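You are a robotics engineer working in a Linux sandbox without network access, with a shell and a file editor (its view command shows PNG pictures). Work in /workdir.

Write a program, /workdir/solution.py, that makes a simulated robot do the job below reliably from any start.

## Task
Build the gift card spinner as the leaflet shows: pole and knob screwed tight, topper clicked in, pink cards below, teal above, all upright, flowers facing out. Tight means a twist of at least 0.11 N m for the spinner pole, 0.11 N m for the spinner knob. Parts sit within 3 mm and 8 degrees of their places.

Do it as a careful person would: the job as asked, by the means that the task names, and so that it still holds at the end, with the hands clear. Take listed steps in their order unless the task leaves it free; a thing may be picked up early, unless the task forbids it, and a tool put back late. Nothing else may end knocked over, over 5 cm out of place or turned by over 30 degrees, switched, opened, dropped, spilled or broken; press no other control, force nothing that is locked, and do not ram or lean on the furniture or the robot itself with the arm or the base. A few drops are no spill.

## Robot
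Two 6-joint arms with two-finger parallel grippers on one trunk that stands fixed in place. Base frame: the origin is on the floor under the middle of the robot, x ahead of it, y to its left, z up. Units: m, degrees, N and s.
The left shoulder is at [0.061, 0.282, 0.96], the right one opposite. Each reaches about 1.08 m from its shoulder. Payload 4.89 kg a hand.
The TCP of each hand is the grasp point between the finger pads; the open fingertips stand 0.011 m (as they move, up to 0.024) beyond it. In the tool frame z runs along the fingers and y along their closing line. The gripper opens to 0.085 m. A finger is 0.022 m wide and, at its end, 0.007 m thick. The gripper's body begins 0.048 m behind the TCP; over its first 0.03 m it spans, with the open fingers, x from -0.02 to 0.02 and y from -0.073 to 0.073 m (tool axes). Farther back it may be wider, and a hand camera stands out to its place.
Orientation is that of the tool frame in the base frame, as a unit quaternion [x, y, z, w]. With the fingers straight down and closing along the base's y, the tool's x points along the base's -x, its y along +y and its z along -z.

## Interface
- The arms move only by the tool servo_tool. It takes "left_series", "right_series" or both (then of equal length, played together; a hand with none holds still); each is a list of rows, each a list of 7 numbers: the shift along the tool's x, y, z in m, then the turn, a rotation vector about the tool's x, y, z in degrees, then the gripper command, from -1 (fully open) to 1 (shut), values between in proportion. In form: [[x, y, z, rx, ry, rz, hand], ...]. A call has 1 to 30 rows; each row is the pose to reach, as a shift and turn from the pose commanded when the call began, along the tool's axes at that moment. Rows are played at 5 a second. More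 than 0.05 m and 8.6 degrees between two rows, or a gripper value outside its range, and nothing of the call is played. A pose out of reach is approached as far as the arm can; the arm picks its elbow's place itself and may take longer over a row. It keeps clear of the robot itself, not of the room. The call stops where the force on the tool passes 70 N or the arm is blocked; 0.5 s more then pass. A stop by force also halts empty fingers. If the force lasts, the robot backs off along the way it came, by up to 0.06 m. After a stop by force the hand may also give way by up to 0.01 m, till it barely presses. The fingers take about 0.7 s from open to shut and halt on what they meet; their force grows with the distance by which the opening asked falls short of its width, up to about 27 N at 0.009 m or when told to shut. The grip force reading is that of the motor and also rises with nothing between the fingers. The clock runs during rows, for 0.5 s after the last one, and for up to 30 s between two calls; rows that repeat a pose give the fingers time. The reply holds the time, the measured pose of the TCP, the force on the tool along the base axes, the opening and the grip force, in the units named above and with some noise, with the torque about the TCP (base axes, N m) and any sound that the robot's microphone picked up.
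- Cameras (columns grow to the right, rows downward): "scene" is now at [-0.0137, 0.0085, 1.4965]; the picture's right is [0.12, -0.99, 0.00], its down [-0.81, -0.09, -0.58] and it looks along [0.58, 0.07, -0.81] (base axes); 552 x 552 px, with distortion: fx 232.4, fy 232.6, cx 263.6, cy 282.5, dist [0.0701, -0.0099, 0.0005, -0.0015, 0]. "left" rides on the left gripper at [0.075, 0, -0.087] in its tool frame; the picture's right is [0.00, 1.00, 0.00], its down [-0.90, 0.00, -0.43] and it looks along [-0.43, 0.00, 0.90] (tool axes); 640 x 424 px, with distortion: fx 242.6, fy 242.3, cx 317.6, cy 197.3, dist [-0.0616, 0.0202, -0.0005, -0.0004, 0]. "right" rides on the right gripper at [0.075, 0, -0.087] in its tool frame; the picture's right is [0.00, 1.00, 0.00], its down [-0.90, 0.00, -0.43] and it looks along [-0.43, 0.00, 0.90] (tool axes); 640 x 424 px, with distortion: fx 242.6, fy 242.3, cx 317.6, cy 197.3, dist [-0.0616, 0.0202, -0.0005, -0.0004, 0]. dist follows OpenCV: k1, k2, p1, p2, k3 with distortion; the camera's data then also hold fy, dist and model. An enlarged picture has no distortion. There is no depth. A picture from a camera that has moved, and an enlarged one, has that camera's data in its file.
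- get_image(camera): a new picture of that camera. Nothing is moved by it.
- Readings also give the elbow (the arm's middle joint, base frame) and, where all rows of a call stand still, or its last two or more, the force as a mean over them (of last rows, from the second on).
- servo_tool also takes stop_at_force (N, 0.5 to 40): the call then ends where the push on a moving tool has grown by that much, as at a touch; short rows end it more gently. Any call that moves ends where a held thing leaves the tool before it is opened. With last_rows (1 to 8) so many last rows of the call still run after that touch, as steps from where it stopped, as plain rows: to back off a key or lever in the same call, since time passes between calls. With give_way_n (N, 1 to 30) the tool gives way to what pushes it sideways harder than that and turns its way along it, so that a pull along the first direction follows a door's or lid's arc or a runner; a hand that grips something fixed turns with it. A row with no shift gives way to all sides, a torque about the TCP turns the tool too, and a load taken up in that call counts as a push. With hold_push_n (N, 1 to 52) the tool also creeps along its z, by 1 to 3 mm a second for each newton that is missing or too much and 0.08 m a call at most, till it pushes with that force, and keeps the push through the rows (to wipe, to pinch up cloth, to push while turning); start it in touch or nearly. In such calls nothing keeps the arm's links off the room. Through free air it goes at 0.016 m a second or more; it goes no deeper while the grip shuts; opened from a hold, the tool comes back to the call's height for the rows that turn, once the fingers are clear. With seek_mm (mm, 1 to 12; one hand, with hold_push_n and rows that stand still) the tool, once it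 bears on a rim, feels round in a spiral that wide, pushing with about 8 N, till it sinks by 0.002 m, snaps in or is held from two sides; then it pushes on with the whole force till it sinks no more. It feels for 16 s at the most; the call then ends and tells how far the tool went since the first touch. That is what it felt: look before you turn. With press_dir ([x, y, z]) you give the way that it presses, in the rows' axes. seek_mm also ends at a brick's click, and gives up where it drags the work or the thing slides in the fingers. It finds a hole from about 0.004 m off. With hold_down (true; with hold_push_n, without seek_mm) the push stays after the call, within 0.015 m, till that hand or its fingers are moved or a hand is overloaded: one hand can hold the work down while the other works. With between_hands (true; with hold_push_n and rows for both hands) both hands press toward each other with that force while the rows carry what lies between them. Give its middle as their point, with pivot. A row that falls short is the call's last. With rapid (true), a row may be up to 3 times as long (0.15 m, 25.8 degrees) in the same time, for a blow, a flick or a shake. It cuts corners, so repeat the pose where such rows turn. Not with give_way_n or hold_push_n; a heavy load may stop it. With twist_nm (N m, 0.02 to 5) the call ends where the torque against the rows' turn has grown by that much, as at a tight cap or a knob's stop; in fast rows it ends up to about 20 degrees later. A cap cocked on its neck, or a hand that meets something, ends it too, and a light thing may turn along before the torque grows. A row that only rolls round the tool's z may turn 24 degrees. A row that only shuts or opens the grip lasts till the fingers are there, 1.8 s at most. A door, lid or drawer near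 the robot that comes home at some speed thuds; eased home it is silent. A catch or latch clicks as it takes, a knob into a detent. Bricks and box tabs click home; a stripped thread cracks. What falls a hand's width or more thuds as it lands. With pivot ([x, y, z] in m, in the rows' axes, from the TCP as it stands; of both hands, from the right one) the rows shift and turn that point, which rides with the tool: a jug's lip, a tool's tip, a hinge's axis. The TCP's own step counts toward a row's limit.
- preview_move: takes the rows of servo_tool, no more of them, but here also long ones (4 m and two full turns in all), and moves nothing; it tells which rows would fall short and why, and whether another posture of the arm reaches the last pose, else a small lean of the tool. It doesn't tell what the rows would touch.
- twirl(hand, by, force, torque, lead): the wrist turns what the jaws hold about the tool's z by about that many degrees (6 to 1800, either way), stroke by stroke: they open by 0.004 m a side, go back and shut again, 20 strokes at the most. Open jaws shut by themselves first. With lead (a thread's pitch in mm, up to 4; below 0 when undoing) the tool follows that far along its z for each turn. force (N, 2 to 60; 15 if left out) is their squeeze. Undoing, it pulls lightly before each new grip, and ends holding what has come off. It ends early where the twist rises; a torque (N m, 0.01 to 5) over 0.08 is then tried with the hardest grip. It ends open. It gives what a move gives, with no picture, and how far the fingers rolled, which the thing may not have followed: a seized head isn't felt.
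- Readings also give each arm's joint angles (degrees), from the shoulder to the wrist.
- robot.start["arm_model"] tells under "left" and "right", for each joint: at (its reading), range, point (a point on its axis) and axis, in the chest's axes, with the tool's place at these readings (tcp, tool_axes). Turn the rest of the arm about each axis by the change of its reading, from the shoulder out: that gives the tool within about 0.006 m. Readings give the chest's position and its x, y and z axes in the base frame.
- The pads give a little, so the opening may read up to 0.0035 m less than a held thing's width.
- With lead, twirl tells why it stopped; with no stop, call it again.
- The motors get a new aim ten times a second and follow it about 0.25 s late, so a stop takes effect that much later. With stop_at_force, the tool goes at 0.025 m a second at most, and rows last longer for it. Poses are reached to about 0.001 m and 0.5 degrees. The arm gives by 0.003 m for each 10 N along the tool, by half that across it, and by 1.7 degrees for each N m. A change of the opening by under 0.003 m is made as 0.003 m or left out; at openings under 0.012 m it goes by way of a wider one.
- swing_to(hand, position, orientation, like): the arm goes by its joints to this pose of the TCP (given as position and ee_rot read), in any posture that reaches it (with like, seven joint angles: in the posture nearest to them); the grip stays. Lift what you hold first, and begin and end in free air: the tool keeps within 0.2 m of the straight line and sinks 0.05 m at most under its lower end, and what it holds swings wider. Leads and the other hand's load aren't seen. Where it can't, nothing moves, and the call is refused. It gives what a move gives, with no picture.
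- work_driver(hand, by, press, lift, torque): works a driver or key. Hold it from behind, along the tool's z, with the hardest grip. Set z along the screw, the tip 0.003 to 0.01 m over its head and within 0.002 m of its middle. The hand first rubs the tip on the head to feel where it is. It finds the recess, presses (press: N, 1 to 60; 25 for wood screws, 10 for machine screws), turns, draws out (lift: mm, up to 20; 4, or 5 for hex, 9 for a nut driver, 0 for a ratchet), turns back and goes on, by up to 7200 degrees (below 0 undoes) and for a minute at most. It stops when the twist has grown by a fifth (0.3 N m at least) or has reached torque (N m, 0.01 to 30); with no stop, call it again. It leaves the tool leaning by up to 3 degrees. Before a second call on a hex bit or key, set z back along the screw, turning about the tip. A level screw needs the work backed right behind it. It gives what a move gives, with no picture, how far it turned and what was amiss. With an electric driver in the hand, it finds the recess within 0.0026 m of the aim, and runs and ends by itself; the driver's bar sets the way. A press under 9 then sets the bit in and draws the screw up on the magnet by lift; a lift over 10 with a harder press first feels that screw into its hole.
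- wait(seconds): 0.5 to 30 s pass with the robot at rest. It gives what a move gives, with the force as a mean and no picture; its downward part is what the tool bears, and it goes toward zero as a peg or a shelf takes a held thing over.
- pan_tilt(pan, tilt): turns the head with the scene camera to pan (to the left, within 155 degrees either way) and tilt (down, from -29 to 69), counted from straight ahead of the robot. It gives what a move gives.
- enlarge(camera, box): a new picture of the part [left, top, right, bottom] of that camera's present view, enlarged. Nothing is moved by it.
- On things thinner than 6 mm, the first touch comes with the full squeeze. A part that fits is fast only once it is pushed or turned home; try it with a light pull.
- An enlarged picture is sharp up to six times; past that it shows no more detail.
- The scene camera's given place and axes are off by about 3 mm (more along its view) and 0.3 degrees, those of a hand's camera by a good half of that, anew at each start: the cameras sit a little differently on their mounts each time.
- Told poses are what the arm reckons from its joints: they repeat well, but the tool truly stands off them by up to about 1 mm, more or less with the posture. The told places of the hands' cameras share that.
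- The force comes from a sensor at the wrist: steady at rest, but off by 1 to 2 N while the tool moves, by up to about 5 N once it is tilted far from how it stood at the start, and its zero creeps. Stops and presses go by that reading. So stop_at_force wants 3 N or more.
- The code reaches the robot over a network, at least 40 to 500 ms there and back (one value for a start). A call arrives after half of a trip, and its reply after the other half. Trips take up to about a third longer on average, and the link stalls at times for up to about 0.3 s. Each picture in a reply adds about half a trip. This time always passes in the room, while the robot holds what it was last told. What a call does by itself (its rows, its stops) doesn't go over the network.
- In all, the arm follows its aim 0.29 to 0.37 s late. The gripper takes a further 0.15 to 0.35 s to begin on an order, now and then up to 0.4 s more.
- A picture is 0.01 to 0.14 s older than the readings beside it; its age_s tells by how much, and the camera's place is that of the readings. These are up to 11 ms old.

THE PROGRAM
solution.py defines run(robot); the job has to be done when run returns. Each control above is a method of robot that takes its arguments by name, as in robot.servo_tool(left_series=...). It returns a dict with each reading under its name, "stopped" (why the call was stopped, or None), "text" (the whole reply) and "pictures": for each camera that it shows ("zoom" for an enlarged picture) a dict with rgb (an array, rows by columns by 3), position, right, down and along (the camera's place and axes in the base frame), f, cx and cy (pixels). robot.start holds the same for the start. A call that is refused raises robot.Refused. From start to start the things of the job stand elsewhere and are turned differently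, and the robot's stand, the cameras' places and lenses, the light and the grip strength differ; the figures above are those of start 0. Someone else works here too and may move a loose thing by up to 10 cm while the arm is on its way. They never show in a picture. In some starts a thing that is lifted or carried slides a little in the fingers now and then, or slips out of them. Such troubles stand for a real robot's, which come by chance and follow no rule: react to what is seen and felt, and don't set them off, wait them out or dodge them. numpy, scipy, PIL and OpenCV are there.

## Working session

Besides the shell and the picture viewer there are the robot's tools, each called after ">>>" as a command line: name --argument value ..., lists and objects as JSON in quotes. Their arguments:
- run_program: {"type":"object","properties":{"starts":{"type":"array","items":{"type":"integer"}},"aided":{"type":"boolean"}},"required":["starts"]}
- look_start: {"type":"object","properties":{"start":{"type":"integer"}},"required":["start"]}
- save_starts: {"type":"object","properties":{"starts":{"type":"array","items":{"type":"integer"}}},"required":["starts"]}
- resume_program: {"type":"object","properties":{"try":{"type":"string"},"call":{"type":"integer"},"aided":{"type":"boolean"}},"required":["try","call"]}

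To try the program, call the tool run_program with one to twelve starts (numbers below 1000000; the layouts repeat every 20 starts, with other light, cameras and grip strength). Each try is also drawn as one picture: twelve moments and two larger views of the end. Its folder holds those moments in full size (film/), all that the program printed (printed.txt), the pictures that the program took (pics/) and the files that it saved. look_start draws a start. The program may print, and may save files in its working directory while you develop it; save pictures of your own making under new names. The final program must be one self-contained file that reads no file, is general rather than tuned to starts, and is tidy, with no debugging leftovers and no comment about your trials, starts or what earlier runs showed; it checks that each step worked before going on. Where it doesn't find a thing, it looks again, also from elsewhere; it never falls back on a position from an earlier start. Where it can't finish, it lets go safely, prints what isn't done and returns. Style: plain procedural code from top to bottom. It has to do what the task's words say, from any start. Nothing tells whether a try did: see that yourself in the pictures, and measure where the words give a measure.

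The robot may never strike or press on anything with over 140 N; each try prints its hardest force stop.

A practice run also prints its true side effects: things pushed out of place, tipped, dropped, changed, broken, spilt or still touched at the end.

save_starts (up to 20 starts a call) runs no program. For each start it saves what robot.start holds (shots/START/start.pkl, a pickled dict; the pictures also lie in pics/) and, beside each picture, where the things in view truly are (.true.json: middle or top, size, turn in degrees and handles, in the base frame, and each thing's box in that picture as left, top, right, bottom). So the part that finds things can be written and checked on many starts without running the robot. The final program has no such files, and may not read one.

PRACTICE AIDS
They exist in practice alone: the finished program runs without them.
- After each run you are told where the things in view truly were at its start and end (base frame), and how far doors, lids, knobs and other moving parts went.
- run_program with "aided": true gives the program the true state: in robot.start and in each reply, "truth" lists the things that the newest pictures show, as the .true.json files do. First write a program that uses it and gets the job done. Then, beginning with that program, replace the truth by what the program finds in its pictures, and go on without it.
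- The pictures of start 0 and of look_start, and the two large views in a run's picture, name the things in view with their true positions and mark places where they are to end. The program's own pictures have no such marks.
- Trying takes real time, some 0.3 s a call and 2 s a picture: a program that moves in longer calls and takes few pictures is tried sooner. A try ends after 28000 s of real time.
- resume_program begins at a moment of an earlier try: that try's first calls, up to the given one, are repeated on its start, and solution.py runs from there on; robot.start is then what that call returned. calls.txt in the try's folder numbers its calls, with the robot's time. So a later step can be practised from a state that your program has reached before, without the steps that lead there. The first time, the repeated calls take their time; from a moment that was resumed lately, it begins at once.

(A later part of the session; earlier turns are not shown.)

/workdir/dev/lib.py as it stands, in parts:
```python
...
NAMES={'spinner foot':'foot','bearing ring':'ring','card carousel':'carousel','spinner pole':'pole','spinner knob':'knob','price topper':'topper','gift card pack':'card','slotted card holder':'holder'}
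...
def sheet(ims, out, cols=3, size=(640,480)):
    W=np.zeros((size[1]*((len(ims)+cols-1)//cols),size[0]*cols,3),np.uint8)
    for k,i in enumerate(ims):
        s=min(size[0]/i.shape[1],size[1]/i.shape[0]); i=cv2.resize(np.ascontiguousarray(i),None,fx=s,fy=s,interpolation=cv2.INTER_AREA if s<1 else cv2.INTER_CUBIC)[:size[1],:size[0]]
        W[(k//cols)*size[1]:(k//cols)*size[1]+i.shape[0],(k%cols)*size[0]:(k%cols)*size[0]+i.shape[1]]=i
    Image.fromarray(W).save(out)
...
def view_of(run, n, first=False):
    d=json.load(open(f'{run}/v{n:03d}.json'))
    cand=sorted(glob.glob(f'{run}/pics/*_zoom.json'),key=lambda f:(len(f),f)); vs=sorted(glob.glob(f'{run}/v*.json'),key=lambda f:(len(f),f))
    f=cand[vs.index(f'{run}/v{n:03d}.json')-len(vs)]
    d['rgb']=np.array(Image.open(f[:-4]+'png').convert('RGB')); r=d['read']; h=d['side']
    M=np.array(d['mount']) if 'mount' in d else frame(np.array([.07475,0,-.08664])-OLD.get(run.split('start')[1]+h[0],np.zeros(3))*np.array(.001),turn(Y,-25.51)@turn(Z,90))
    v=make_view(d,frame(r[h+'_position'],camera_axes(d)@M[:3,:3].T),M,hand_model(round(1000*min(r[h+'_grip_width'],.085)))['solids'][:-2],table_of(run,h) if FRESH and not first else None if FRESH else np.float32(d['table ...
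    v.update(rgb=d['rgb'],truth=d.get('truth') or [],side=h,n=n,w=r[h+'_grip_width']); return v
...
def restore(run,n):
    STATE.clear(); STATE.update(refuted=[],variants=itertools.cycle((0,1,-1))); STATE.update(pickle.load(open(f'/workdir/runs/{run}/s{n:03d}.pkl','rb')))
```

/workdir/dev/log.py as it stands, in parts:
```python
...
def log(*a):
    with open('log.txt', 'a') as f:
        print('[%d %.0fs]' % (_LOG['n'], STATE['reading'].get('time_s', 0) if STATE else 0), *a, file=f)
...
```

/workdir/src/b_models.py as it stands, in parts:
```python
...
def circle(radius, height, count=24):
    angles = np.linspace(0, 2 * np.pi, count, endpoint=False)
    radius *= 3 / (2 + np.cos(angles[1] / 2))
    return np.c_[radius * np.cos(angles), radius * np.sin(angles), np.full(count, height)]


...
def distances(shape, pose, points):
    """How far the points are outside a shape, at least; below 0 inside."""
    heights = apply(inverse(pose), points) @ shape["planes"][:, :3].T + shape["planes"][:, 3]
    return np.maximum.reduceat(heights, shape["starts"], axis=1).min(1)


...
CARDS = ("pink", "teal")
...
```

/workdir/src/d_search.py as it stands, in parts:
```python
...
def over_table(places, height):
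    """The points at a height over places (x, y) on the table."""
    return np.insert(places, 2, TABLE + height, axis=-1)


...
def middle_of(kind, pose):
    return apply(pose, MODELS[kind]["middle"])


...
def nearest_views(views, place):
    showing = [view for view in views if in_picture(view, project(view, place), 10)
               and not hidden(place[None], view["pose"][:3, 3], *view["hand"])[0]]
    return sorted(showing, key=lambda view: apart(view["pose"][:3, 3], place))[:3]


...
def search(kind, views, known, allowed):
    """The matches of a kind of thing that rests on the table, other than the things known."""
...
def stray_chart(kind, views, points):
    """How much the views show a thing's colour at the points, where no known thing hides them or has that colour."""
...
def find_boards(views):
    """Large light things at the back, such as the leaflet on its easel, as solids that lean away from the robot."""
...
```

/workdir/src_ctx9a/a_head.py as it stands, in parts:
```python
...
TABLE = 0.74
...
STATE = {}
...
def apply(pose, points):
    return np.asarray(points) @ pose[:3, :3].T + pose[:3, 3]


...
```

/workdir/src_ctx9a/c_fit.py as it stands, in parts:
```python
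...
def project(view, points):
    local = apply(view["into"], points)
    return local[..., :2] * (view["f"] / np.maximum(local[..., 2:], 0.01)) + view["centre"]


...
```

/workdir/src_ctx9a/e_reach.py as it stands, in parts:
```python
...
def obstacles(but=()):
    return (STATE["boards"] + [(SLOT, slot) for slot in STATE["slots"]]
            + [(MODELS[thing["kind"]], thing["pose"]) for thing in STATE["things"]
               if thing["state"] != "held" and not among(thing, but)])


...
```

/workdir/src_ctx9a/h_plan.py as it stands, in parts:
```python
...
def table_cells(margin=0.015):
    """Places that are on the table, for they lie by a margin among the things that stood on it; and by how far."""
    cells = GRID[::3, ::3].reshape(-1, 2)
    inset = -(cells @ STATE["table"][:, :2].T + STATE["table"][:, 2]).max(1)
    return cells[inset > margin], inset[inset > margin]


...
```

```bash
cd /workdir && cat src/b_models.py src/c_aview.py; cat dev/lib.py | head -70
```

```text
# ---------------------------------------------------------------- models of the things

# The materials, and how much a step in brightness counts at their outlines beside a step in colour.
COLOURS = {"grey": 0.6, "white": 0.5, "black": 0.6, "pink": 0.3, "teal": 0.3, "brown": 0.12, "pale": 1.0}
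# Pale wood is much like the table, so its edges count less.
PALE = list(COLOURS).index("pale")


def edge_samples(start, end, face_a, face_b, coarsest, colour):
    """Points along an edge, with its direction, the normals of its two faces, the length that each stands for, and
    the size of the coarsest pixels that show it where it is not on the outline."""
    length = np.linalg.norm(end - start)
    count = max(1, round(length / 0.0025))
    return [[*(start + (end - start) * share), *(end - start) / length, *face_a, *face_b, coarsest, length / count,
             list(COLOURS).index(colour)] for share in (np.arange(count) + 0.5) / count]


def line(face, corners, coarsest=1.0):
    """A line that shows on a face, such as the rim of a hole."""
    return [sample for start, end in itertools.pairwise(np.array(corners))
            for sample in edge_samples(start, end, face, face, coarsest, "grey")]


def hoop(radius, height, face=Z):
    return line(face, circle(radius, height)[np.arange(-1, 24)])


def convex(colour, corners):
    hull = ConvexHull(corners)
    normals, samples = hull.equations[:, :3], []
    for i, (triangle, neighbours) in enumerate(zip(hull.simplices, hull.neighbors)):
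        for k, j in enumerate(neighbours):
            if j > i and normals[i] @ normals[j] < 0.9999:
                start, end = hull.points[np.delete(triangle, k)]
                samples += edge_samples(start, end, normals[i], normals[j], normals[i] @ normals[j] < 0.5, colour)
    return {"planes": np.unique(hull.equations.round(7), axis=0), "corners": hull.points[hull.vertices],
            "samples": samples, "colour": colour}


def circle(radius, height, count=24):
    angles = np.linspace(0, 2 * np.pi, count, endpoint=False)
    radius *= 3 / (2 + np.cos(angles[1] / 2))
    return np.c_[radius * np.cos(angles), radius * np.sin(angles), np.full(count, height)]


def rod(colour, radius, low, high, bevel_low=0.0, bevel_high=0.0):
    rings = {(radius - bevel_low, low), (radius, low + bevel_low), (radius, high - bevel_high),
             (radius - bevel_high, high)}
    return convex(colour, np.vstack([circle(*ring, 64 if radius > 0.05 else 24) for ring in sorted(rings)]))


def slab(colour, depth, width, low, high, pose=np.eye(4), flare=0.0):
    return convex(colour, apply(pose, [(i * (depth + more) / 2, j * (width + more) / 2, z) for i in (-1, 1)
                                       for j in (-1, 1) for z, more in ((low, 0), (high, flare))]))


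def model(pieces, period=360, lines=(), probe_step=0.007):
    """The period is the turn about its z after which the thing has the same shape; 0 if it is round.
    Its edges serve to fit it to pictures; its probes and planes serve to measure gaps."""
    samples = np.vstack([piece["samples"] for piece in pieces] + list(lines))
    points, solids = samples[:, :3], [piece["planes"] for piece in pieces]
    probes = np.vstack([points[np.unique(np.floor(points / probe_step), axis=0, return_index=True)[1]]]
                       + [piece["corners"][::1 + len(piece["corners"]) // 24] for piece in pieces])
    low, high = points.min(0), points.max(0)
    return {"points": points, "along": samples[:, 3:6], "face_a": samples[:, 6:9], "face_b": samples[:, 9:12],
            "coarsest": samples[:, 12], "length": samples[:, 13], "colour": samples[:, 14].astype(int),
            "pieces": pieces, "solids": solids, "planes": np.vstack(solids), "probes": probes,
            "starts": np.cumsum([0] + [len(planes) for planes in solids[:-1]]), "period": period,
            "middle": (low + high) / 2, "radius": np.linalg.norm(points - (low + high) / 2, axis=1).max()}


def joined(shapes, poses):
    """The edges and solids of several shapes, each at its pose, as one shape."""
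    pairs = list(zip(shapes, poses))
    whole = {key: np.concatenate([shape[key] for shape in shapes]) for key in ("coarsest", "length", "colour")}
    for key in ("along", "face_a", "face_b"):
        whole[key] = np.vstack([shape[key] @ pose[:3, :3].T for shape, pose in pairs])
    whole["points"] = np.vstack([apply(pose, shape["points"]) for shape, pose in pairs])
    whole["solids"] = [planes @ inverse(pose) for shape, pose in pairs for planes in shape["solids"]]
    return {**whole, "middle": apply(poses[0], shapes[0]["middle"])}


def distances(shape, pose, points):
    """How far the points are outside a shape, at least; below 0 inside."""
    heights = apply(inverse(pose), points) @ shape["planes"][:, :3].T + shape["planes"][:, 3]
    return np.maximum.reduceat(heights, shape["starts"], axis=1).min(1)


def gap(shape_a, pose_a, shape_b, pose_b):
    rough = (np.linalg.norm(apply(pose_a, shape_a["middle"]) - apply(pose_b, shape_b["middle"]))
             - shape_a["radius"] - shape_b["radius"])
    if rough > 0.03:
        return rough
    return min(distances(shape_a, pose_a, apply(pose_b, shape_b["probes"])).min(),
               distances(shape_b, pose_b, apply(pose_a, shape_a["probes"])).min())


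def flower():
    """The lines of the flower on a card's face."""
    petal = np.array([(0, 3.4, 8.5), (0, 3.7, 12), (0, 2.8, 15.5), (0, 1.3, 17.8), (0, 0, 18.5)]) / 1000
    shapes = [petal * [1, side, 1] @ turn(X, angle) for angle in range(0, 360, 45) for side in (1, -1)]
    heart = circle(0.0045, 0, 12)[np.arange(-1, 12), ::-1]
    return [line(X, corners + [0.003, 0, 0.051], 0.0005) for corners in shapes + [heart]]


def lettering():
    """The lines of the "$4" and, finer, of the words on the topper's two faces."""
    price = [[(5.9, 37), (8.8, 37), (8.8, 23.9), (6.3, 23.9), (6.3, 34.5), (2.4, 28.5), (10.5, 28.5), (10.5, 26.6),
              (0.3, 26.6), (0.3, 28.5), (5.9, 37)],
             [(-0.7, 33.6), (-1.7, 35.9), (-5.4, 37), (-8.9, 36), (-10, 33.4), (-9, 30.9), (-6, 29.7)],
             [(-4.8, 31.6), (-1.4, 30.3), (-0.3, 27.8), (-1.4, 25.3), (-5.4, 24.2), (-9.2, 25.3), (-10.4, 27.8)]]
    bow = np.array([(1.5, 48.55), (0, 48.8), (-1.85, 48.1), (-2.7, 46), (-1.85, 43.9), (0, 43.25), (1.5, 43.55)])
    words = [bow - [21.1, 0], bow - [1.1, 0], bow[1:-1] * [-1, 1] + [15.75, 0], [(-15.35, 48.7), (-6.4, 48.7)],
             [(1.85, 43.35), (3.85, 48.7), (5.15, 48.7), (7.1, 43.35)],
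             [(23.7, 47.5), (23, 48.5), (21.6, 48.8), (20, 48.4), (19.45, 47.3), (20.1, 46.1)],
             [(23.2, 46.1), (23.9, 44.9), (23.2, 43.7), (21.6, 43.25), (20, 43.6), (19.2, 44.7)]]
    words += [[(y, 43.35), (y, 48)] for y in (-17.55, -16.42, -15.35, -9.25, -8.1, 7.9, 9.0, 13.6, 14.75)]
    return [line(side * X, [(0.00275 * side, y * side / 1000, z / 1000) for y, z in stroke], coarsest)
            for strokes, coarsest in ((price, 0.0007), (words, 0.0003)) for stroke in strokes for side in (1, -1)]


NO_EDGES = {"samples": np.zeros((0, 15))}
POCKETS = [frame(axes=turn(Z, 90 * i)) @ frame([0.0517, 0, 0]) for i in range(4)]
MODELS = {
    "foot": model([rod("brown", 0.0735, 0.005, 0.016, 0, 0.002), rod("grey", 0.005, 0.016, 0.0625),
                   rod("grey", 0.004, 0.0625, 0.075, 0, 0.0014)], 0, [hoop(0.0027, 0.075)]),
    "carousel": model([rod("black", 0.012, 0, 0.034), slab("black", 0.0138, 0.091, 0, 0.004),
                       slab("black", 0.091, 0.0138, 0, 0.004)]
                      + [slab("black", 0.0124, 0.063, 0, 0.0253, pocket, 0.0013) for pocket in POCKETS], 90,
                      [hoop(0.00525, 0.033), hoop(0.00625, 0.034)]),
    "pink": model([slab("pink", 0.0053, 0.0551, 0.0003, 0.076)], 180, flower()),
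    "teal": model([slab("teal", 0.0053, 0.0551, 0.0003, 0.076)], 180, flower()),
    "topper": model([slab("white", 0.0055, 0.0551, 0.0195, 0.0549), rod("pale", 0.007, 0.0143, 0.02),
                     rod("pale", 0.0028, 0.0005, 0.0143, 0.0017)], 180, lettering()),
    "ring": model([rod("white", 0.015, 0, 0.012, 0.0006, 0.0006)], 0,
                  [hoop(0.00525, 0.011), hoop(0.00625, 0.012), hoop(0.0147, 0.0117)]),
    "pole": model([rod("pale", 0.0124, 0, 0.08), rod("grey", 0.005, 0.08, 0.1145),
                   rod("grey", 0.004, 0.1145, 0.127, 0, 0.0014)], 0, [hoop(0.0027, 0.127)]),
    "block": model([slab("brown", 0.044, 0.044, 0, 0.022)], 90),
    "knob": model([rod("brown", 0.0138, 0, 0.036, 0.0006, 0.0006)], 0),
}
FLOWER = model([slab("pink", 0.0053, 0.0551, 0.0003, 0.076) | NO_EDGES], lines=flower())
SLOT = model([slab("pale", 0.046, 0.08, -0.008, 0), slab("pale", 0.014, 0.065, 0, 0.016)])
CARDS = ("pink", "teal")
COUNTS = {"foot": 1, "carousel": 2, "pink": 4, "teal": 4, "topper": 1, "ring": 1, "pole": 1, "knob": 1, "block": 1}

# The ways in which a thing can rest, the likeliest first: its turn about its y, the height of its origin over the
# table, the turn about the vertical after which it looks the same, and the colour and height of the section by which
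# it is searched for.
STANCES = {
    "foot": [(0, 0, 0, "brown", 0.012)],
    "carousel": [(0, 0, 90, "black", 0.02), (90, 0.0585, 360, "black", 0.11)],
    "pink": [(0, 0.008, 180, "pink", 0.077), (90, 0.003, 180, "pink", 0.003), (0, 0, 180, "pink", 0.069)],
    "teal": [(0, 0.008, 180, "teal", 0.077), (90, 0.003, 180, "teal", 0.003), (0, 0, 180, "teal", 0.069)],
    "topper": [(96, 0.0085, 360, "white", 0.005)],
    "ring": [(0, 0, 0, "white", 0.008), (90, 0.015, 180, "white", 0.015)],
    "pole": [(0, 0, 0, "pale", 0.04), (90, 0.0125, 360, "grey", 0.0125)],
    "block": [(0, 0, 90, "brown", 0.015)],
    "knob": [(90, 0.014, 180, "brown", 0.014), (0, 0, 0, "brown", 0.02), (180, 0.036, 0, "brown", 0.02)],
}


# The edges of the wide open finger pads that the hand's camera sees, in the tool frame.
PAD_LINES = [(X, [(11, 43.55, -26), (11, 43.55, 7), (11, 48.55, 7), (11, 48.55, -26)]),
             (X, [(11, 52.1, -27), (11, 52.1, -6)]), (-Y, [(-7, 42.5, 11.4), (6, 42.5, 11.4)]),
             (-Y, [(10.4, 42.5, 6), (10.4, 42.5, -25.9), (-11.35, 42.5, -25.9), (-11.35, 42.5, 7)])]
PADS = model([slab("black", 0.04, 0.076, -0.085, -0.048) | NO_EDGES],
             lines=[line(face * mirror, np.array(corners) * mirror / 1000)
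                    for face, corners in PAD_LINES for mirror in ([1, 1, 1], [1, -1, 1])])


def finger_tip(opening):
    """How far the fingertips stand beyond the TCP."""
    return np.sqrt(0.05715 ** 2 - (opening / 2 - 0.005) ** 2) - 0.0328


@functools.cache
def hand_model(millimetres):
    """The gripper at an opening, in the tool frame. The last two pieces, neck and camera, are never in view."""
    inner, tip = millimetres / 2000, finger_tip(millimetres / 1000)
    pad = [(inner, tip - 0.04), (inner + 0.018, tip - 0.04), (inner + 0.0075, tip), (inner, tip)]
    links = [(0.004, -0.08), (0.06, -0.08), (max(0.062, inner + 0.031), -0.055), (inner + 0.022, tip - 0.034),
             (inner + 0.007, tip - 0.034)]
    palm = [(x * half, y * 0.038, z) for half, z in ((0.02, -0.085), (0.02, -0.06), (0.004, -0.048))
            for x in (-1, 1) for y in (-1, 1)]
    pieces = [convex("black", [(x, side * y, z) for y, z in section for x in (-half, half)])
              for section, half in ((pad, 0.011), (links, 0.02)) for side in (1, -1)] + [convex("black", palm)]
    camera = frame([0.075, 0, -0.087], turn(Y, -25.6))
    return model(pieces + [rod("black", 0.04, -0.22, -0.078), slab("black", 0.048, 0.048, -0.03, 0.003, camera)],
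                 probe_step=0.05)


# ---------------------------------------------------------------- pictures

def colour_maps(image):
    """How much each pixel looks like each material. The image is divided by the table's colour."""
    logs = np.log(cv2.GaussianBlur(image, (0, 0), 0.8) + 0.03)
    light, red, blue = logs.mean(2), logs[..., 0] - logs[..., 1], logs[..., 2] - logs[..., 1]
    grey = expit((blue - 0.15) / 0.03) * expit((red + 0.45) / 0.04) * expit((-0.02 - red) / 0.03)
    bright = 0.6 * expit((light - 0.25) / 0.08) + 0.4 * expit((light + 0.35) / 0.08)
    return {"grey": grey, "white": grey * bright, "black": grey * expit(-(light + 0.1) / 0.1),
            "pink": expit(red / 0.03) * expit((blue - 0.3) / 0.04), "teal": expit((-0.5 - red) / 0.05),
            "brown": expit((red - 0.06) / 0.02) * expit((0.22 - blue) / 0.03),
            "pale": expit((0.1 - np.abs(red)) / 0.03) * expit((0.18 - np.abs(blue + 0.03)) / 0.03)}


def make_view(picture, tool, mount, hand_solids, table_colour):
    rgb, camera = picture["rgb"].astype(np.float32), tool @ mount
    view = {"f": picture["f"], "centre": np.array([picture["cx"], picture["cy"]]), "pose": camera,
            "into": inverse(camera), "tool": tool, "hand": (hand_solids, tool), "image": rgb}
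    columns, rows = np.meshgrid(np.arange(0, rgb.shape[1] + 4, 4), np.arange(0, rgb.shape[0] + 4, 4))
    rays = np.c_[(np.c_[columns.ravel(), rows.ravel()] - view["centre"]) / view["f"], np.ones(rows.size)]
    covered = hidden(apply(view["pose"], rays), view["pose"][:3, 3], *view["hand"]).reshape(rows.shape)
    view["past fingers"] = np.float32(~ndimage.binary_dilation(covered))
    if table_colour is None:
        pixels = project(view, np.concatenate(np.meshgrid(np.linspace(0.65, 0.95), np.linspace(-0.3, 0.3), TABLE), 2))
        table_colour = np.median(lookup(rgb, pixels)[on_show(view, pixels)], axis=0)
    view.update(table_colour=table_colour, image=rgb / table_colour)
    view["colours"] = colour_maps(view["image"])
    return view


import glob, json, sys, time
from PIL import Image
for _f in sorted(glob.glob('/workdir/src/*.py')):
    exec(compile(open(_f).read(), _f, 'exec'))
np.set_printoptions(precision=4, suppress=True, linewidth=160)
NAMES={'spinner foot':'foot','bearing ring':'ring','card carousel':'carousel','spinner pole':'pole','spinner knob':'knob','price topper':'topper','gift card pack':'card','slotted card holder':'holder'}
def load(path, hand=None, table=None):
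    d=json.load(open(path+'.json')); d['rgb']=np.array(Image.open(path+'.png').convert('RGB'))
    if 'read' in d:
        r=d['read']
        hand=hand or min(HANDS,key=lambda h:np.linalg.norm(np.array(r[h+'_position'])-d['position']))
        tool=frame(r[hand+'_position'],Rotation.from_quat(r[hand+'_ee_rot']).as_matrix()); w=r[hand+'_grip_width']
    else: tool=frame([0,0,5]); w=.085
    v=make_view(d,tool,w,table); v['rgb']=d['rgb']; v['truth']=d.get('truth') or []; v['name']=path; v['side']=hand; v['w']=w
    return v
def tpose(t, kind=None):
    kind=kind or NAMES[t['name']]; c=np.array(t['centre']); yaw=t['yaw']
    if kind in('card','pink','teal'): return frame([c[0],c[1],c[2]-.038],turn(Z,yaw-90))
    if kind=='holder': return frame([c[0],c[1],TABLE],turn(Z,yaw-90))
    if t['tilt']<10: return frame([c[0],c[1],t['foot_top_z'][0]],turn(Z,yaw))
    if kind=='knob': R=turn(Z,yaw+180)@turn(Y,90); return frame(c-R@[0,0,.018],R)
    if kind=='topper': R=turn(Z,yaw-90)@turn(Y,96); return frame(c-R@[0,0,.0275],R)
def draw(v, items, sc=2, crop=None, gain=1.0):
    im=np.clip(v['rgb'].astype(np.float32)*gain,0,255).astype(np.uint8)
    im=cv2.resize(im,None,fx=sc,fy=sc,interpolation=cv2.INTER_CUBIC); allp=[]
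    for kind,pose in items:
        e=outline(MODELS[kind],pose,v,[(MODELS[k]['solids'],p) for k,p in items if p is not pose])
        if not len(e['points']): continue
        p=(project(v,e['points'])+.5)*sc-.5; allp.append(p)
        for q,r in zip(p,e['rim']): cv2.circle(im,(int(round(q[0])),int(round(q[1]))),2,(0,255,0) if r else (255,255,0),-1)
    if crop and allp:
        p=np.vstack(allp); lo=np.maximum(p.min(0)-crop,0).astype(int); hi=(p.max(0)+crop).astype(int); im=im[lo[1]:hi[1],lo[0]:hi[0]]
    return im[::-1,::-1]
def sheet(ims, out, cols=3, size=(640,480)):
    W=np.zeros((size[1]*((len(ims)+cols-1)//cols),size[0]*cols,3),np.uint8)
    for k,i in enumerate(ims):
        s=min(size[0]/i.shape[1],size[1]/i.shape[0]); i=cv2.resize(np.ascontiguousarray(i),None,fx=s,fy=s,interpolation=cv2.INTER_AREA if s<1 else cv2.INTER_CUBIC)[:size[1],:size[0]]
        W[(k//cols)*size[1]:(k//cols)*size[1]+i.shape[0],(k%cols)*size[0]:(k%cols)*size[0]+i.shape[1]]=i
    Image.fromarray(W).save(out)
FRESH=True
@functools.cache
def table_of(run,h):
    for f in sorted(glob.glob(f'{run}/v???.json')):
        if json.load(open(f))['side']==h: return view_of(run,int(f[-8:-5]),True)['table_colour']
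def view_of(run, n, first=False):
    d=json.load(open(f'{run}/v{n:03d}.json'))
    cand=sorted(glob.glob(f'{run}/pics/*_zoom.json'),key=lambda f:(len(f),f)); vs=sorted(glob.glob(f'{run}/v*.json'),key=lambda f:(len(f),f))
    f=cand[vs.index(f'{run}/v{n:03d}.json')-len(vs)]
    d['rgb']=np.array(Image.open(f[:-4]+'png').convert('RGB')); r=d['read']; h=d['side']
    M=np.array(d['mount']) if 'mount' in d else frame(np.array([.07475,0,-.08664])-OLD.get(run.split('start')[1]+h[0],np.zeros(3))*np.array(.001),turn(Y,-25.51)@turn(Z,90))
    v=make_view(d,frame(r[h+'_position'],camera_axes(d)@M[:3,:3].T),M,hand_model(round(1000*min(r[h+'_grip_width'],.085)))['solids'][:-2],table_of(run,h) if FRESH and not first else None if FRESH else np.float32(d['table']))
    v.update(rgb=d['rgb'],truth=d.get('truth') or [],side=h,n=n,w=r[h+'_grip_width']); return v
def fits_of(run):
    F=[json.loads(l) for l in open(run+'/fits.jsonl')]
    for f in F: f.update({k:np.array(f[k]) for k in('pose','start','motion') if k in f})
    return F
def ruled(im, x0, y0, px, step=5):
    im=np.ascontiguousarray(np.clip(im,0,255).astype(np.uint8))
    for x in range(int(np.ceil(x0)),int(x0+im.shape[1]/px)+1):
        u=int((x-x0)*px); cv2.line(im,(u,0),(u,im.shape[0] if x%step==0 else 8),(255,0,0),1)
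        if x%step==0: cv2.putText(im,str(x),(u+2,24),0,.5,(0,255,0),1)
    for y in range(int(np.ceil(y0)),int(y0+im.shape[0]/px)+1):
        u=int((y-y0)*px); cv2.line(im,(0,u),(im.shape[1] if y%step==0 else 8,u),(255,0,0),1)
        if y%step==0: cv2.putText(im,str(y),(10,u-2),0,.5,(0,255,0),1)
    return im
OLD={'0l':(-.2,.91,-1.4),'0r':(1.93,.05,-1.3),'3l':(2.6,.35,-1.48),'3r':(1.53,.79,-1.9),'7l':(2.65,.67,-1.8),'7r':(-1.5,.18,3.9),'8l':(1.5,1.7,.23),'8r':(-.45,.65,.5),'12l':(-.57,-1.1,1.27),'12r':(-.48,.07,3.2),'10l':(1.28,-1.16,-1.2),'10r':(.92,.28,1.8)}
import pickle
def restore(run,n):
    STATE.clear(); STATE.update(refuted=[],variants=itertools.cycle((0,1,-1))); STATE.update(pickle.load(open(f'/workdir/runs/{run}/s{n:03d}.pkl','rb')))
```

```bash
cd /workdir && grep -c STRAY runs/0*/log.txt 2>/dev/null | grep -v ":0" | tr '\n' ' '; ls dev | tr '\n' ' '; df -h /workdir | tail -1
```

```text
runs/018_start60/log.txt:2 runs/018_start61/log.txt:1 runs/018_start62/log.txt:3 runs/018_start63/log.txt:1 runs/018_start64/log.txt:2 runs/018_start67/log.txt:19 runs/019_start70/log.txt:1 runs/019_start71/log.txt:3 runs/019_start77/log.txt:7 runs/019_start80/log.txt:7 runs/020_start77/log.txt:7 runs/020_start86/log.txt:1 runs/022_start103/log.txt:1 runs/023_start112/log.txt:3 runs/023_start113/log.txt:1 runs/023_start114/log.txt:1 runs/023_start115/log.txt:9 runs/023_start116/log.txt:10 runs/023_start117/log.txt:1 runs/023_start118/log.txt:1 runs/023_start119/log.txt:1 runs/023_start120/log.txt:1 colours.py d1.py drops.py ed.py fake.py held_hyp.txt held_hyp2.txt layouts.py lib.py lint.py log.py mkresume.sh mont.py near.py recal.py replay.py show.py sim.py t1.py t10.py t11.py t12.py t13.py t14.py t15.py t16.py t17.py t18.py t19.py t2.py t20.py t21.py t22.py t23.py t3.py t30.py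 t31.py t32.py t33.py t34.py t35.py t36.py t37.py t38.py t39.py t4.py t40.py t41.py t42.py t43.py t44.py t45.py t5.py t50.py t51.py t52.py t53.py t6.py t7.py t8.py t9.py tune.py x2.py x3.py xlib.py xlib2.py z1.py /dev/vda        252G  8.9G   73G  11% /
```

```bash
cd /workdir && cat > dev/t60.py <<'EOF'
# stray_place variants on recorded re-surveys
import re, os
exec(open('/workdir/dev/lib.py').read())
def place_variant(kind, views, boards, top):
    cells = table_cells(-0.04)[0]
    for board in STATE["boards"]:
        cells = cells[distances(*board, over_table(cells, 0)) > 0.03]
    hs = np.arange(0.004, 0.24, 0.008)
    points = np.array([over_table(cells, height) for height in hs])
    saved = STATE['boards']
    if boards:
        o = obstacles; allb = obstacles()
        STATE['boards'] = []; globals()['obstacles'] = lambda but=(): allb
    chart = stray_chart(kind, views, points).ravel(); points = points.reshape(-1, 3)
    if boards: STATE['boards'] = saved; globals()['obstacles'] = o
    if top:
        tops = np.vstack([apply(pose, shape["probes"]) for shape, pose in obstacles()[len(STATE["boards"]):]])
        chart = chart * ((cKDTree(tops).query(points)[0] < top) | (points[:, 2] < TABLE + 0.03))
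    points, chart = points[chart >= 0.5 * chart.max()], chart[chart >= 0.5 * chart.max()]
    best = np.argsort(-chart)[:500]
    return points[best[np.argmax([chart[near] @ chart[near] ** 3 for near in cKDTree(points).query_ball_point(points[best], 0.015)])]]
for run in sys.argv[1:]:
    R = '/workdir/runs/' + run; k = 0
    lines = open(R + '/log.txt').read().split('\n')
    for l in lines:
        m = re.search(r'STRAY (\w+) \[(\d+)', l)
        if not m: continue
        k += 1
        if k > 3: break
        kind, first = m.group(1), int(m.group(2))
        n = max(int(f[-7:-4]) for f in glob.glob(R + '/s???.pkl') if int(f[-7:-4]) < first)
        restore(run, n)
        vs = [int(f[-8:-5]) for f in sorted(glob.glob(R + '/v???.json')) if n < int(f[-8:-5]) < first][-10:]
        views = [view_of(R, v) for v in vs]
        STATE['boards'] = find_boards(views)
        name = [a for a, b in NAMES.items() if b == ('card' if kind in CARDS else kind)][0]
        tr = {tuple(t['centre']) for v in views + [view_of(R, first)] for t in v['truth'] if t['name'] == name}
        known = [middle_of(t['kind'], t['pose']) for t in STATE['things'] if t['kind'] in (CARDS if kind in CARDS else [kind])]
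        tr = [np.array(c) for c in tr if all(np.linalg.norm(c - q) > .02 for q in known)]
        out = []
        for b, t in ((0, 0), (1, 0), (0, .05), (1, .05), (1, .03)):
            p = place_variant(kind, views, b, t); out.append('%4.0f' % (1000 * min([np.linalg.norm(p - c) for c in tr], default=9)))
        print(run, kind, n, tr[:1], out, flush=True)
EOF
export OMP_NUM_THREADS=1 OPENBLAS_NUM_THREADS=1; (python3 dev/t60.py 023_start115 023_start116 023_start112 023_start113 023_start114 023_start117 023_start118 023_start119 023_start120 022_start103 > o1.txt 2>&1 &) ; python3 dev/t60.py 018_start60 018_start61 018_start62 018_start63 018_start64 018_start67 019_start70 019_start71 019_start77 019_start80 020_start77 020_start86 > o2.txt 2>&1; sleep 20; cat o1.txt o2.txt | cut -c1-200
```

```text
023_start115 ring 81 [array([ 0.707, -0.051,  0.762])] ['   8', '   8', '   8', '   8', '   8']
023_start115 pole 194 [array([ 0.683, -0.03 ,  0.791])] [' 217', '  48', '  48', '  48', '  48']
023_start115 pole 238 [array([ 0.683, -0.03 ,  0.791])] [' 187', '  48', '  48', '  48', '  48']
023_start116 pole 115 [array([ 0.73 , -0.035,  0.819])] [' 224', '  53', '  49', '  49', ' 394']
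023_start116 pole 157 [array([ 0.73 , -0.035,  0.819])] [' 207', ' 259', ' 283', ' 283', ' 397']
023_start116 pole 198 [array([ 0.73 , -0.035,  0.819])] [' 162', ' 300', ' 280', ' 280', '  56']
023_start112 carousel 69 [array([ 0.732, -0.278,  0.757])] ['  50', '  50', '  50', '  50', '  50']
023_start112 pole 234 [array([ 0.817, -0.192,  0.753])] [' 184', '  41', '  41', '  41', '  41']
023_start112 pole 285 [array([ 0.827, -0.26 ,  0.752])] [' 347', ' 441', ' 285', ' 285', ' 285']
023_start113 pole 240 [array([0.849, 0.101, 0.753])] [' 293', ' 354', ' 354', ' 354', ' 354']
023_start114 ring 52 [array([ 0.728, -0.014,  0.762])] [' 168', '   3', '   3', '   3', '   3']
023_start117 pink 231 [array([0.675, 0.056, 0.768])] ['  24', '  24', '  24', '  24', '  22']
023_start118 pole 111 [array([ 0.801, -0.111,  0.803])] [' 323', ' 607', ' 607', ' 607', ' 607']
023_start119 pink 272 [array([ 0.696, -0.158,  0.757])] ['   8', '   8', '   8', '   8', '   8']
023_start120 ring 148 [array([0.677, 0.064, 0.762])] ['   6', '   6', '   6', '   6', '   6']
022_start103 pole 164 [array([ 0.766, -0.204,  0.803])] [' 305', ' 463', ' 464', ' 464', ' 464']
018_start60 carousel 85 [array([0.723, 0.131, 0.782])] ['  14', '  14', '  14', '  14', '  14']
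018_start60 pole 157 [array([ 0.822, -0.079,  0.803])] [' 354', ' 354', ' 354', ' 354', ' 354']
018_start61 teal 435 [array([ 0.8  , -0.121,  0.768])] ['  15', '  15', '  15', '  15', '  15']
018_start62 pink 160 [array([ 0.742, -0.135,  0.779])] ['  23', '  23', '  23', '  23', '  23']
018_start62 pink 245 [array([ 0.748, -0.143,  0.775])] ['  27', '  27', '  27', '  27', '  27']
018_start62 teal 600 [array([ 0.685, -0.26 ,  0.769])] ['   5', '   5', '   5', '   5', '   5']
018_start63 pole 136 [array([ 0.754, -0.138,  0.803])] [' 370', ' 213', ' 213', ' 213', ' 213']
018_start64 topper 496 [array([ 0.97 , -0.444,  0.754])] [' 477', '  21', '  21', '  21', '  21']
018_start64 topper 535 [array([ 0.97 , -0.444,  0.754])] ['  21', '  21', '  21', '  21', '  21']
018_start67 topper 522 [array([ 0.685, -0.022,  0.969])] [' 290', '  12', '  12', '  12', '  12']
018_start67 topper 522 [array([ 0.685, -0.022,  0.969])] [' 210', '  10', '  10', '  10', '  10']
018_start67 topper 522 [array([ 0.685, -0.022,  0.969])] [' 234', '  21', '  21', '  21', '  21']
019_start70 pink 273 [array([ 0.76 , -0.411,  0.786])] ['  16', '  16', '  16', '  16', '  16']
019_start71 pole 230 [array([1.092, 3.015, 0.013])] ['3221', '3148', '3360', '3360', '3360']
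019_start71 pole 271 [array([1.092, 3.015, 0.013])] ['3125', '3407', '3407', '3407', '3407']
019_start71 pole 315 [array([1.092, 3.015, 0.013])] ['3307', '2807', '3407', '3407', '3407']
019_start77 pole 97 [array([ 0.65 , -0.239,  0.803])] [' 392', '  53', ' 591', ' 591', ' 591']
019_start77 pole 141 [array([ 0.65 , -0.239,  0.803])] [' 377', ' 318', ' 570', ' 570', ' 570']
019_start77 pole 185 [array([ 0.65 , -0.239,  0.803])] [' 383', ' 383', ' 591', ' 591', ' 591']
019_start80 topper 462 [array([-0.49 , -0.215,  0.006])] ['1705', '1448', '1448', '1448', '1448']
019_start80 topper 462 [array([-0.49 , -0.215,  0.006])] ['1712', '1444', '1444', '1444', '1444']
019_start80 topper 462 [array([-0.49 , -0.215,  0.006])] ['1723', '1451', '1451', '1451', '1451']
020_start77 pole 113 [array([ 0.737, -0.003,  0.871])] [' 226', ' 490', ' 350', ' 350', ' 350']
020_start77 pole 157 [array([ 0.737, -0.003,  0.871])] [' 162', ' 244', '  48', '  48', ' 345']
020_start77 pole 201 [array([ 0.737, -0.003,  0.871])] [' 151', ' 266', ' 350', ' 350', ' 350']
020_start86 teal 414 [array([ 0.743, -0.232,  0.786])] ['  33', '  33', '  17', '  17', '  19']
```

```bash
cd /workdir && cat > dev/t61.py <<'EOF'
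import re, os
src = open('/workdir/dev/t60.py').read()
exec(src[:src.index('for run in sys.argv')])
ims = []
for run, n, kind in (('023_start116', 157, 'pole'), ('023_start112', 285, 'pole'), ('023_start113', 240, 'pole'), ('020_start77', 113, 'pole')):
    R = '/workdir/runs/' + run; restore(run, n)
    vs = [int(f[-8:-5]) for f in sorted(glob.glob(R + '/v???.json')) if n < int(f[-8:-5])][:10]
    views = [view_of(R, v) for v in vs]; STATE['boards'] = find_boards(views)
    p = place_variant(kind, views, 1, 0); print(run, p)
    tr = [t['centre'] for v in views for t in v['truth'] if t['name'] == 'spinner pole'][0]
    for q in (p, np.array(tr)):
        v = nearest_views(views, q)[0]; im = v['rgb'].copy(); u = project(v, q)
        im[..., 0] = np.where(v['colours']['grey'] > .5, 255, im[..., 0])
        cv2.circle(im, (int(u[0]), int(u[1])), 14, (0, 255, 0), 2); ims.append(im[::-1, ::-1])
sheet(ims, '/workdir/m.png', 2, (640, 424))
EOF
export OMP_NUM_THREADS=1 OPENBLAS_NUM_THREADS=1; python3 dev/t61.py
```

```text
023_start116 [0.477 0.006 0.856]
023_start112 [0.621 0.096 0.912]
023_start113 [0.495 0.096 0.752]
020_start77 [ 0.513 -0.435  0.928]
```

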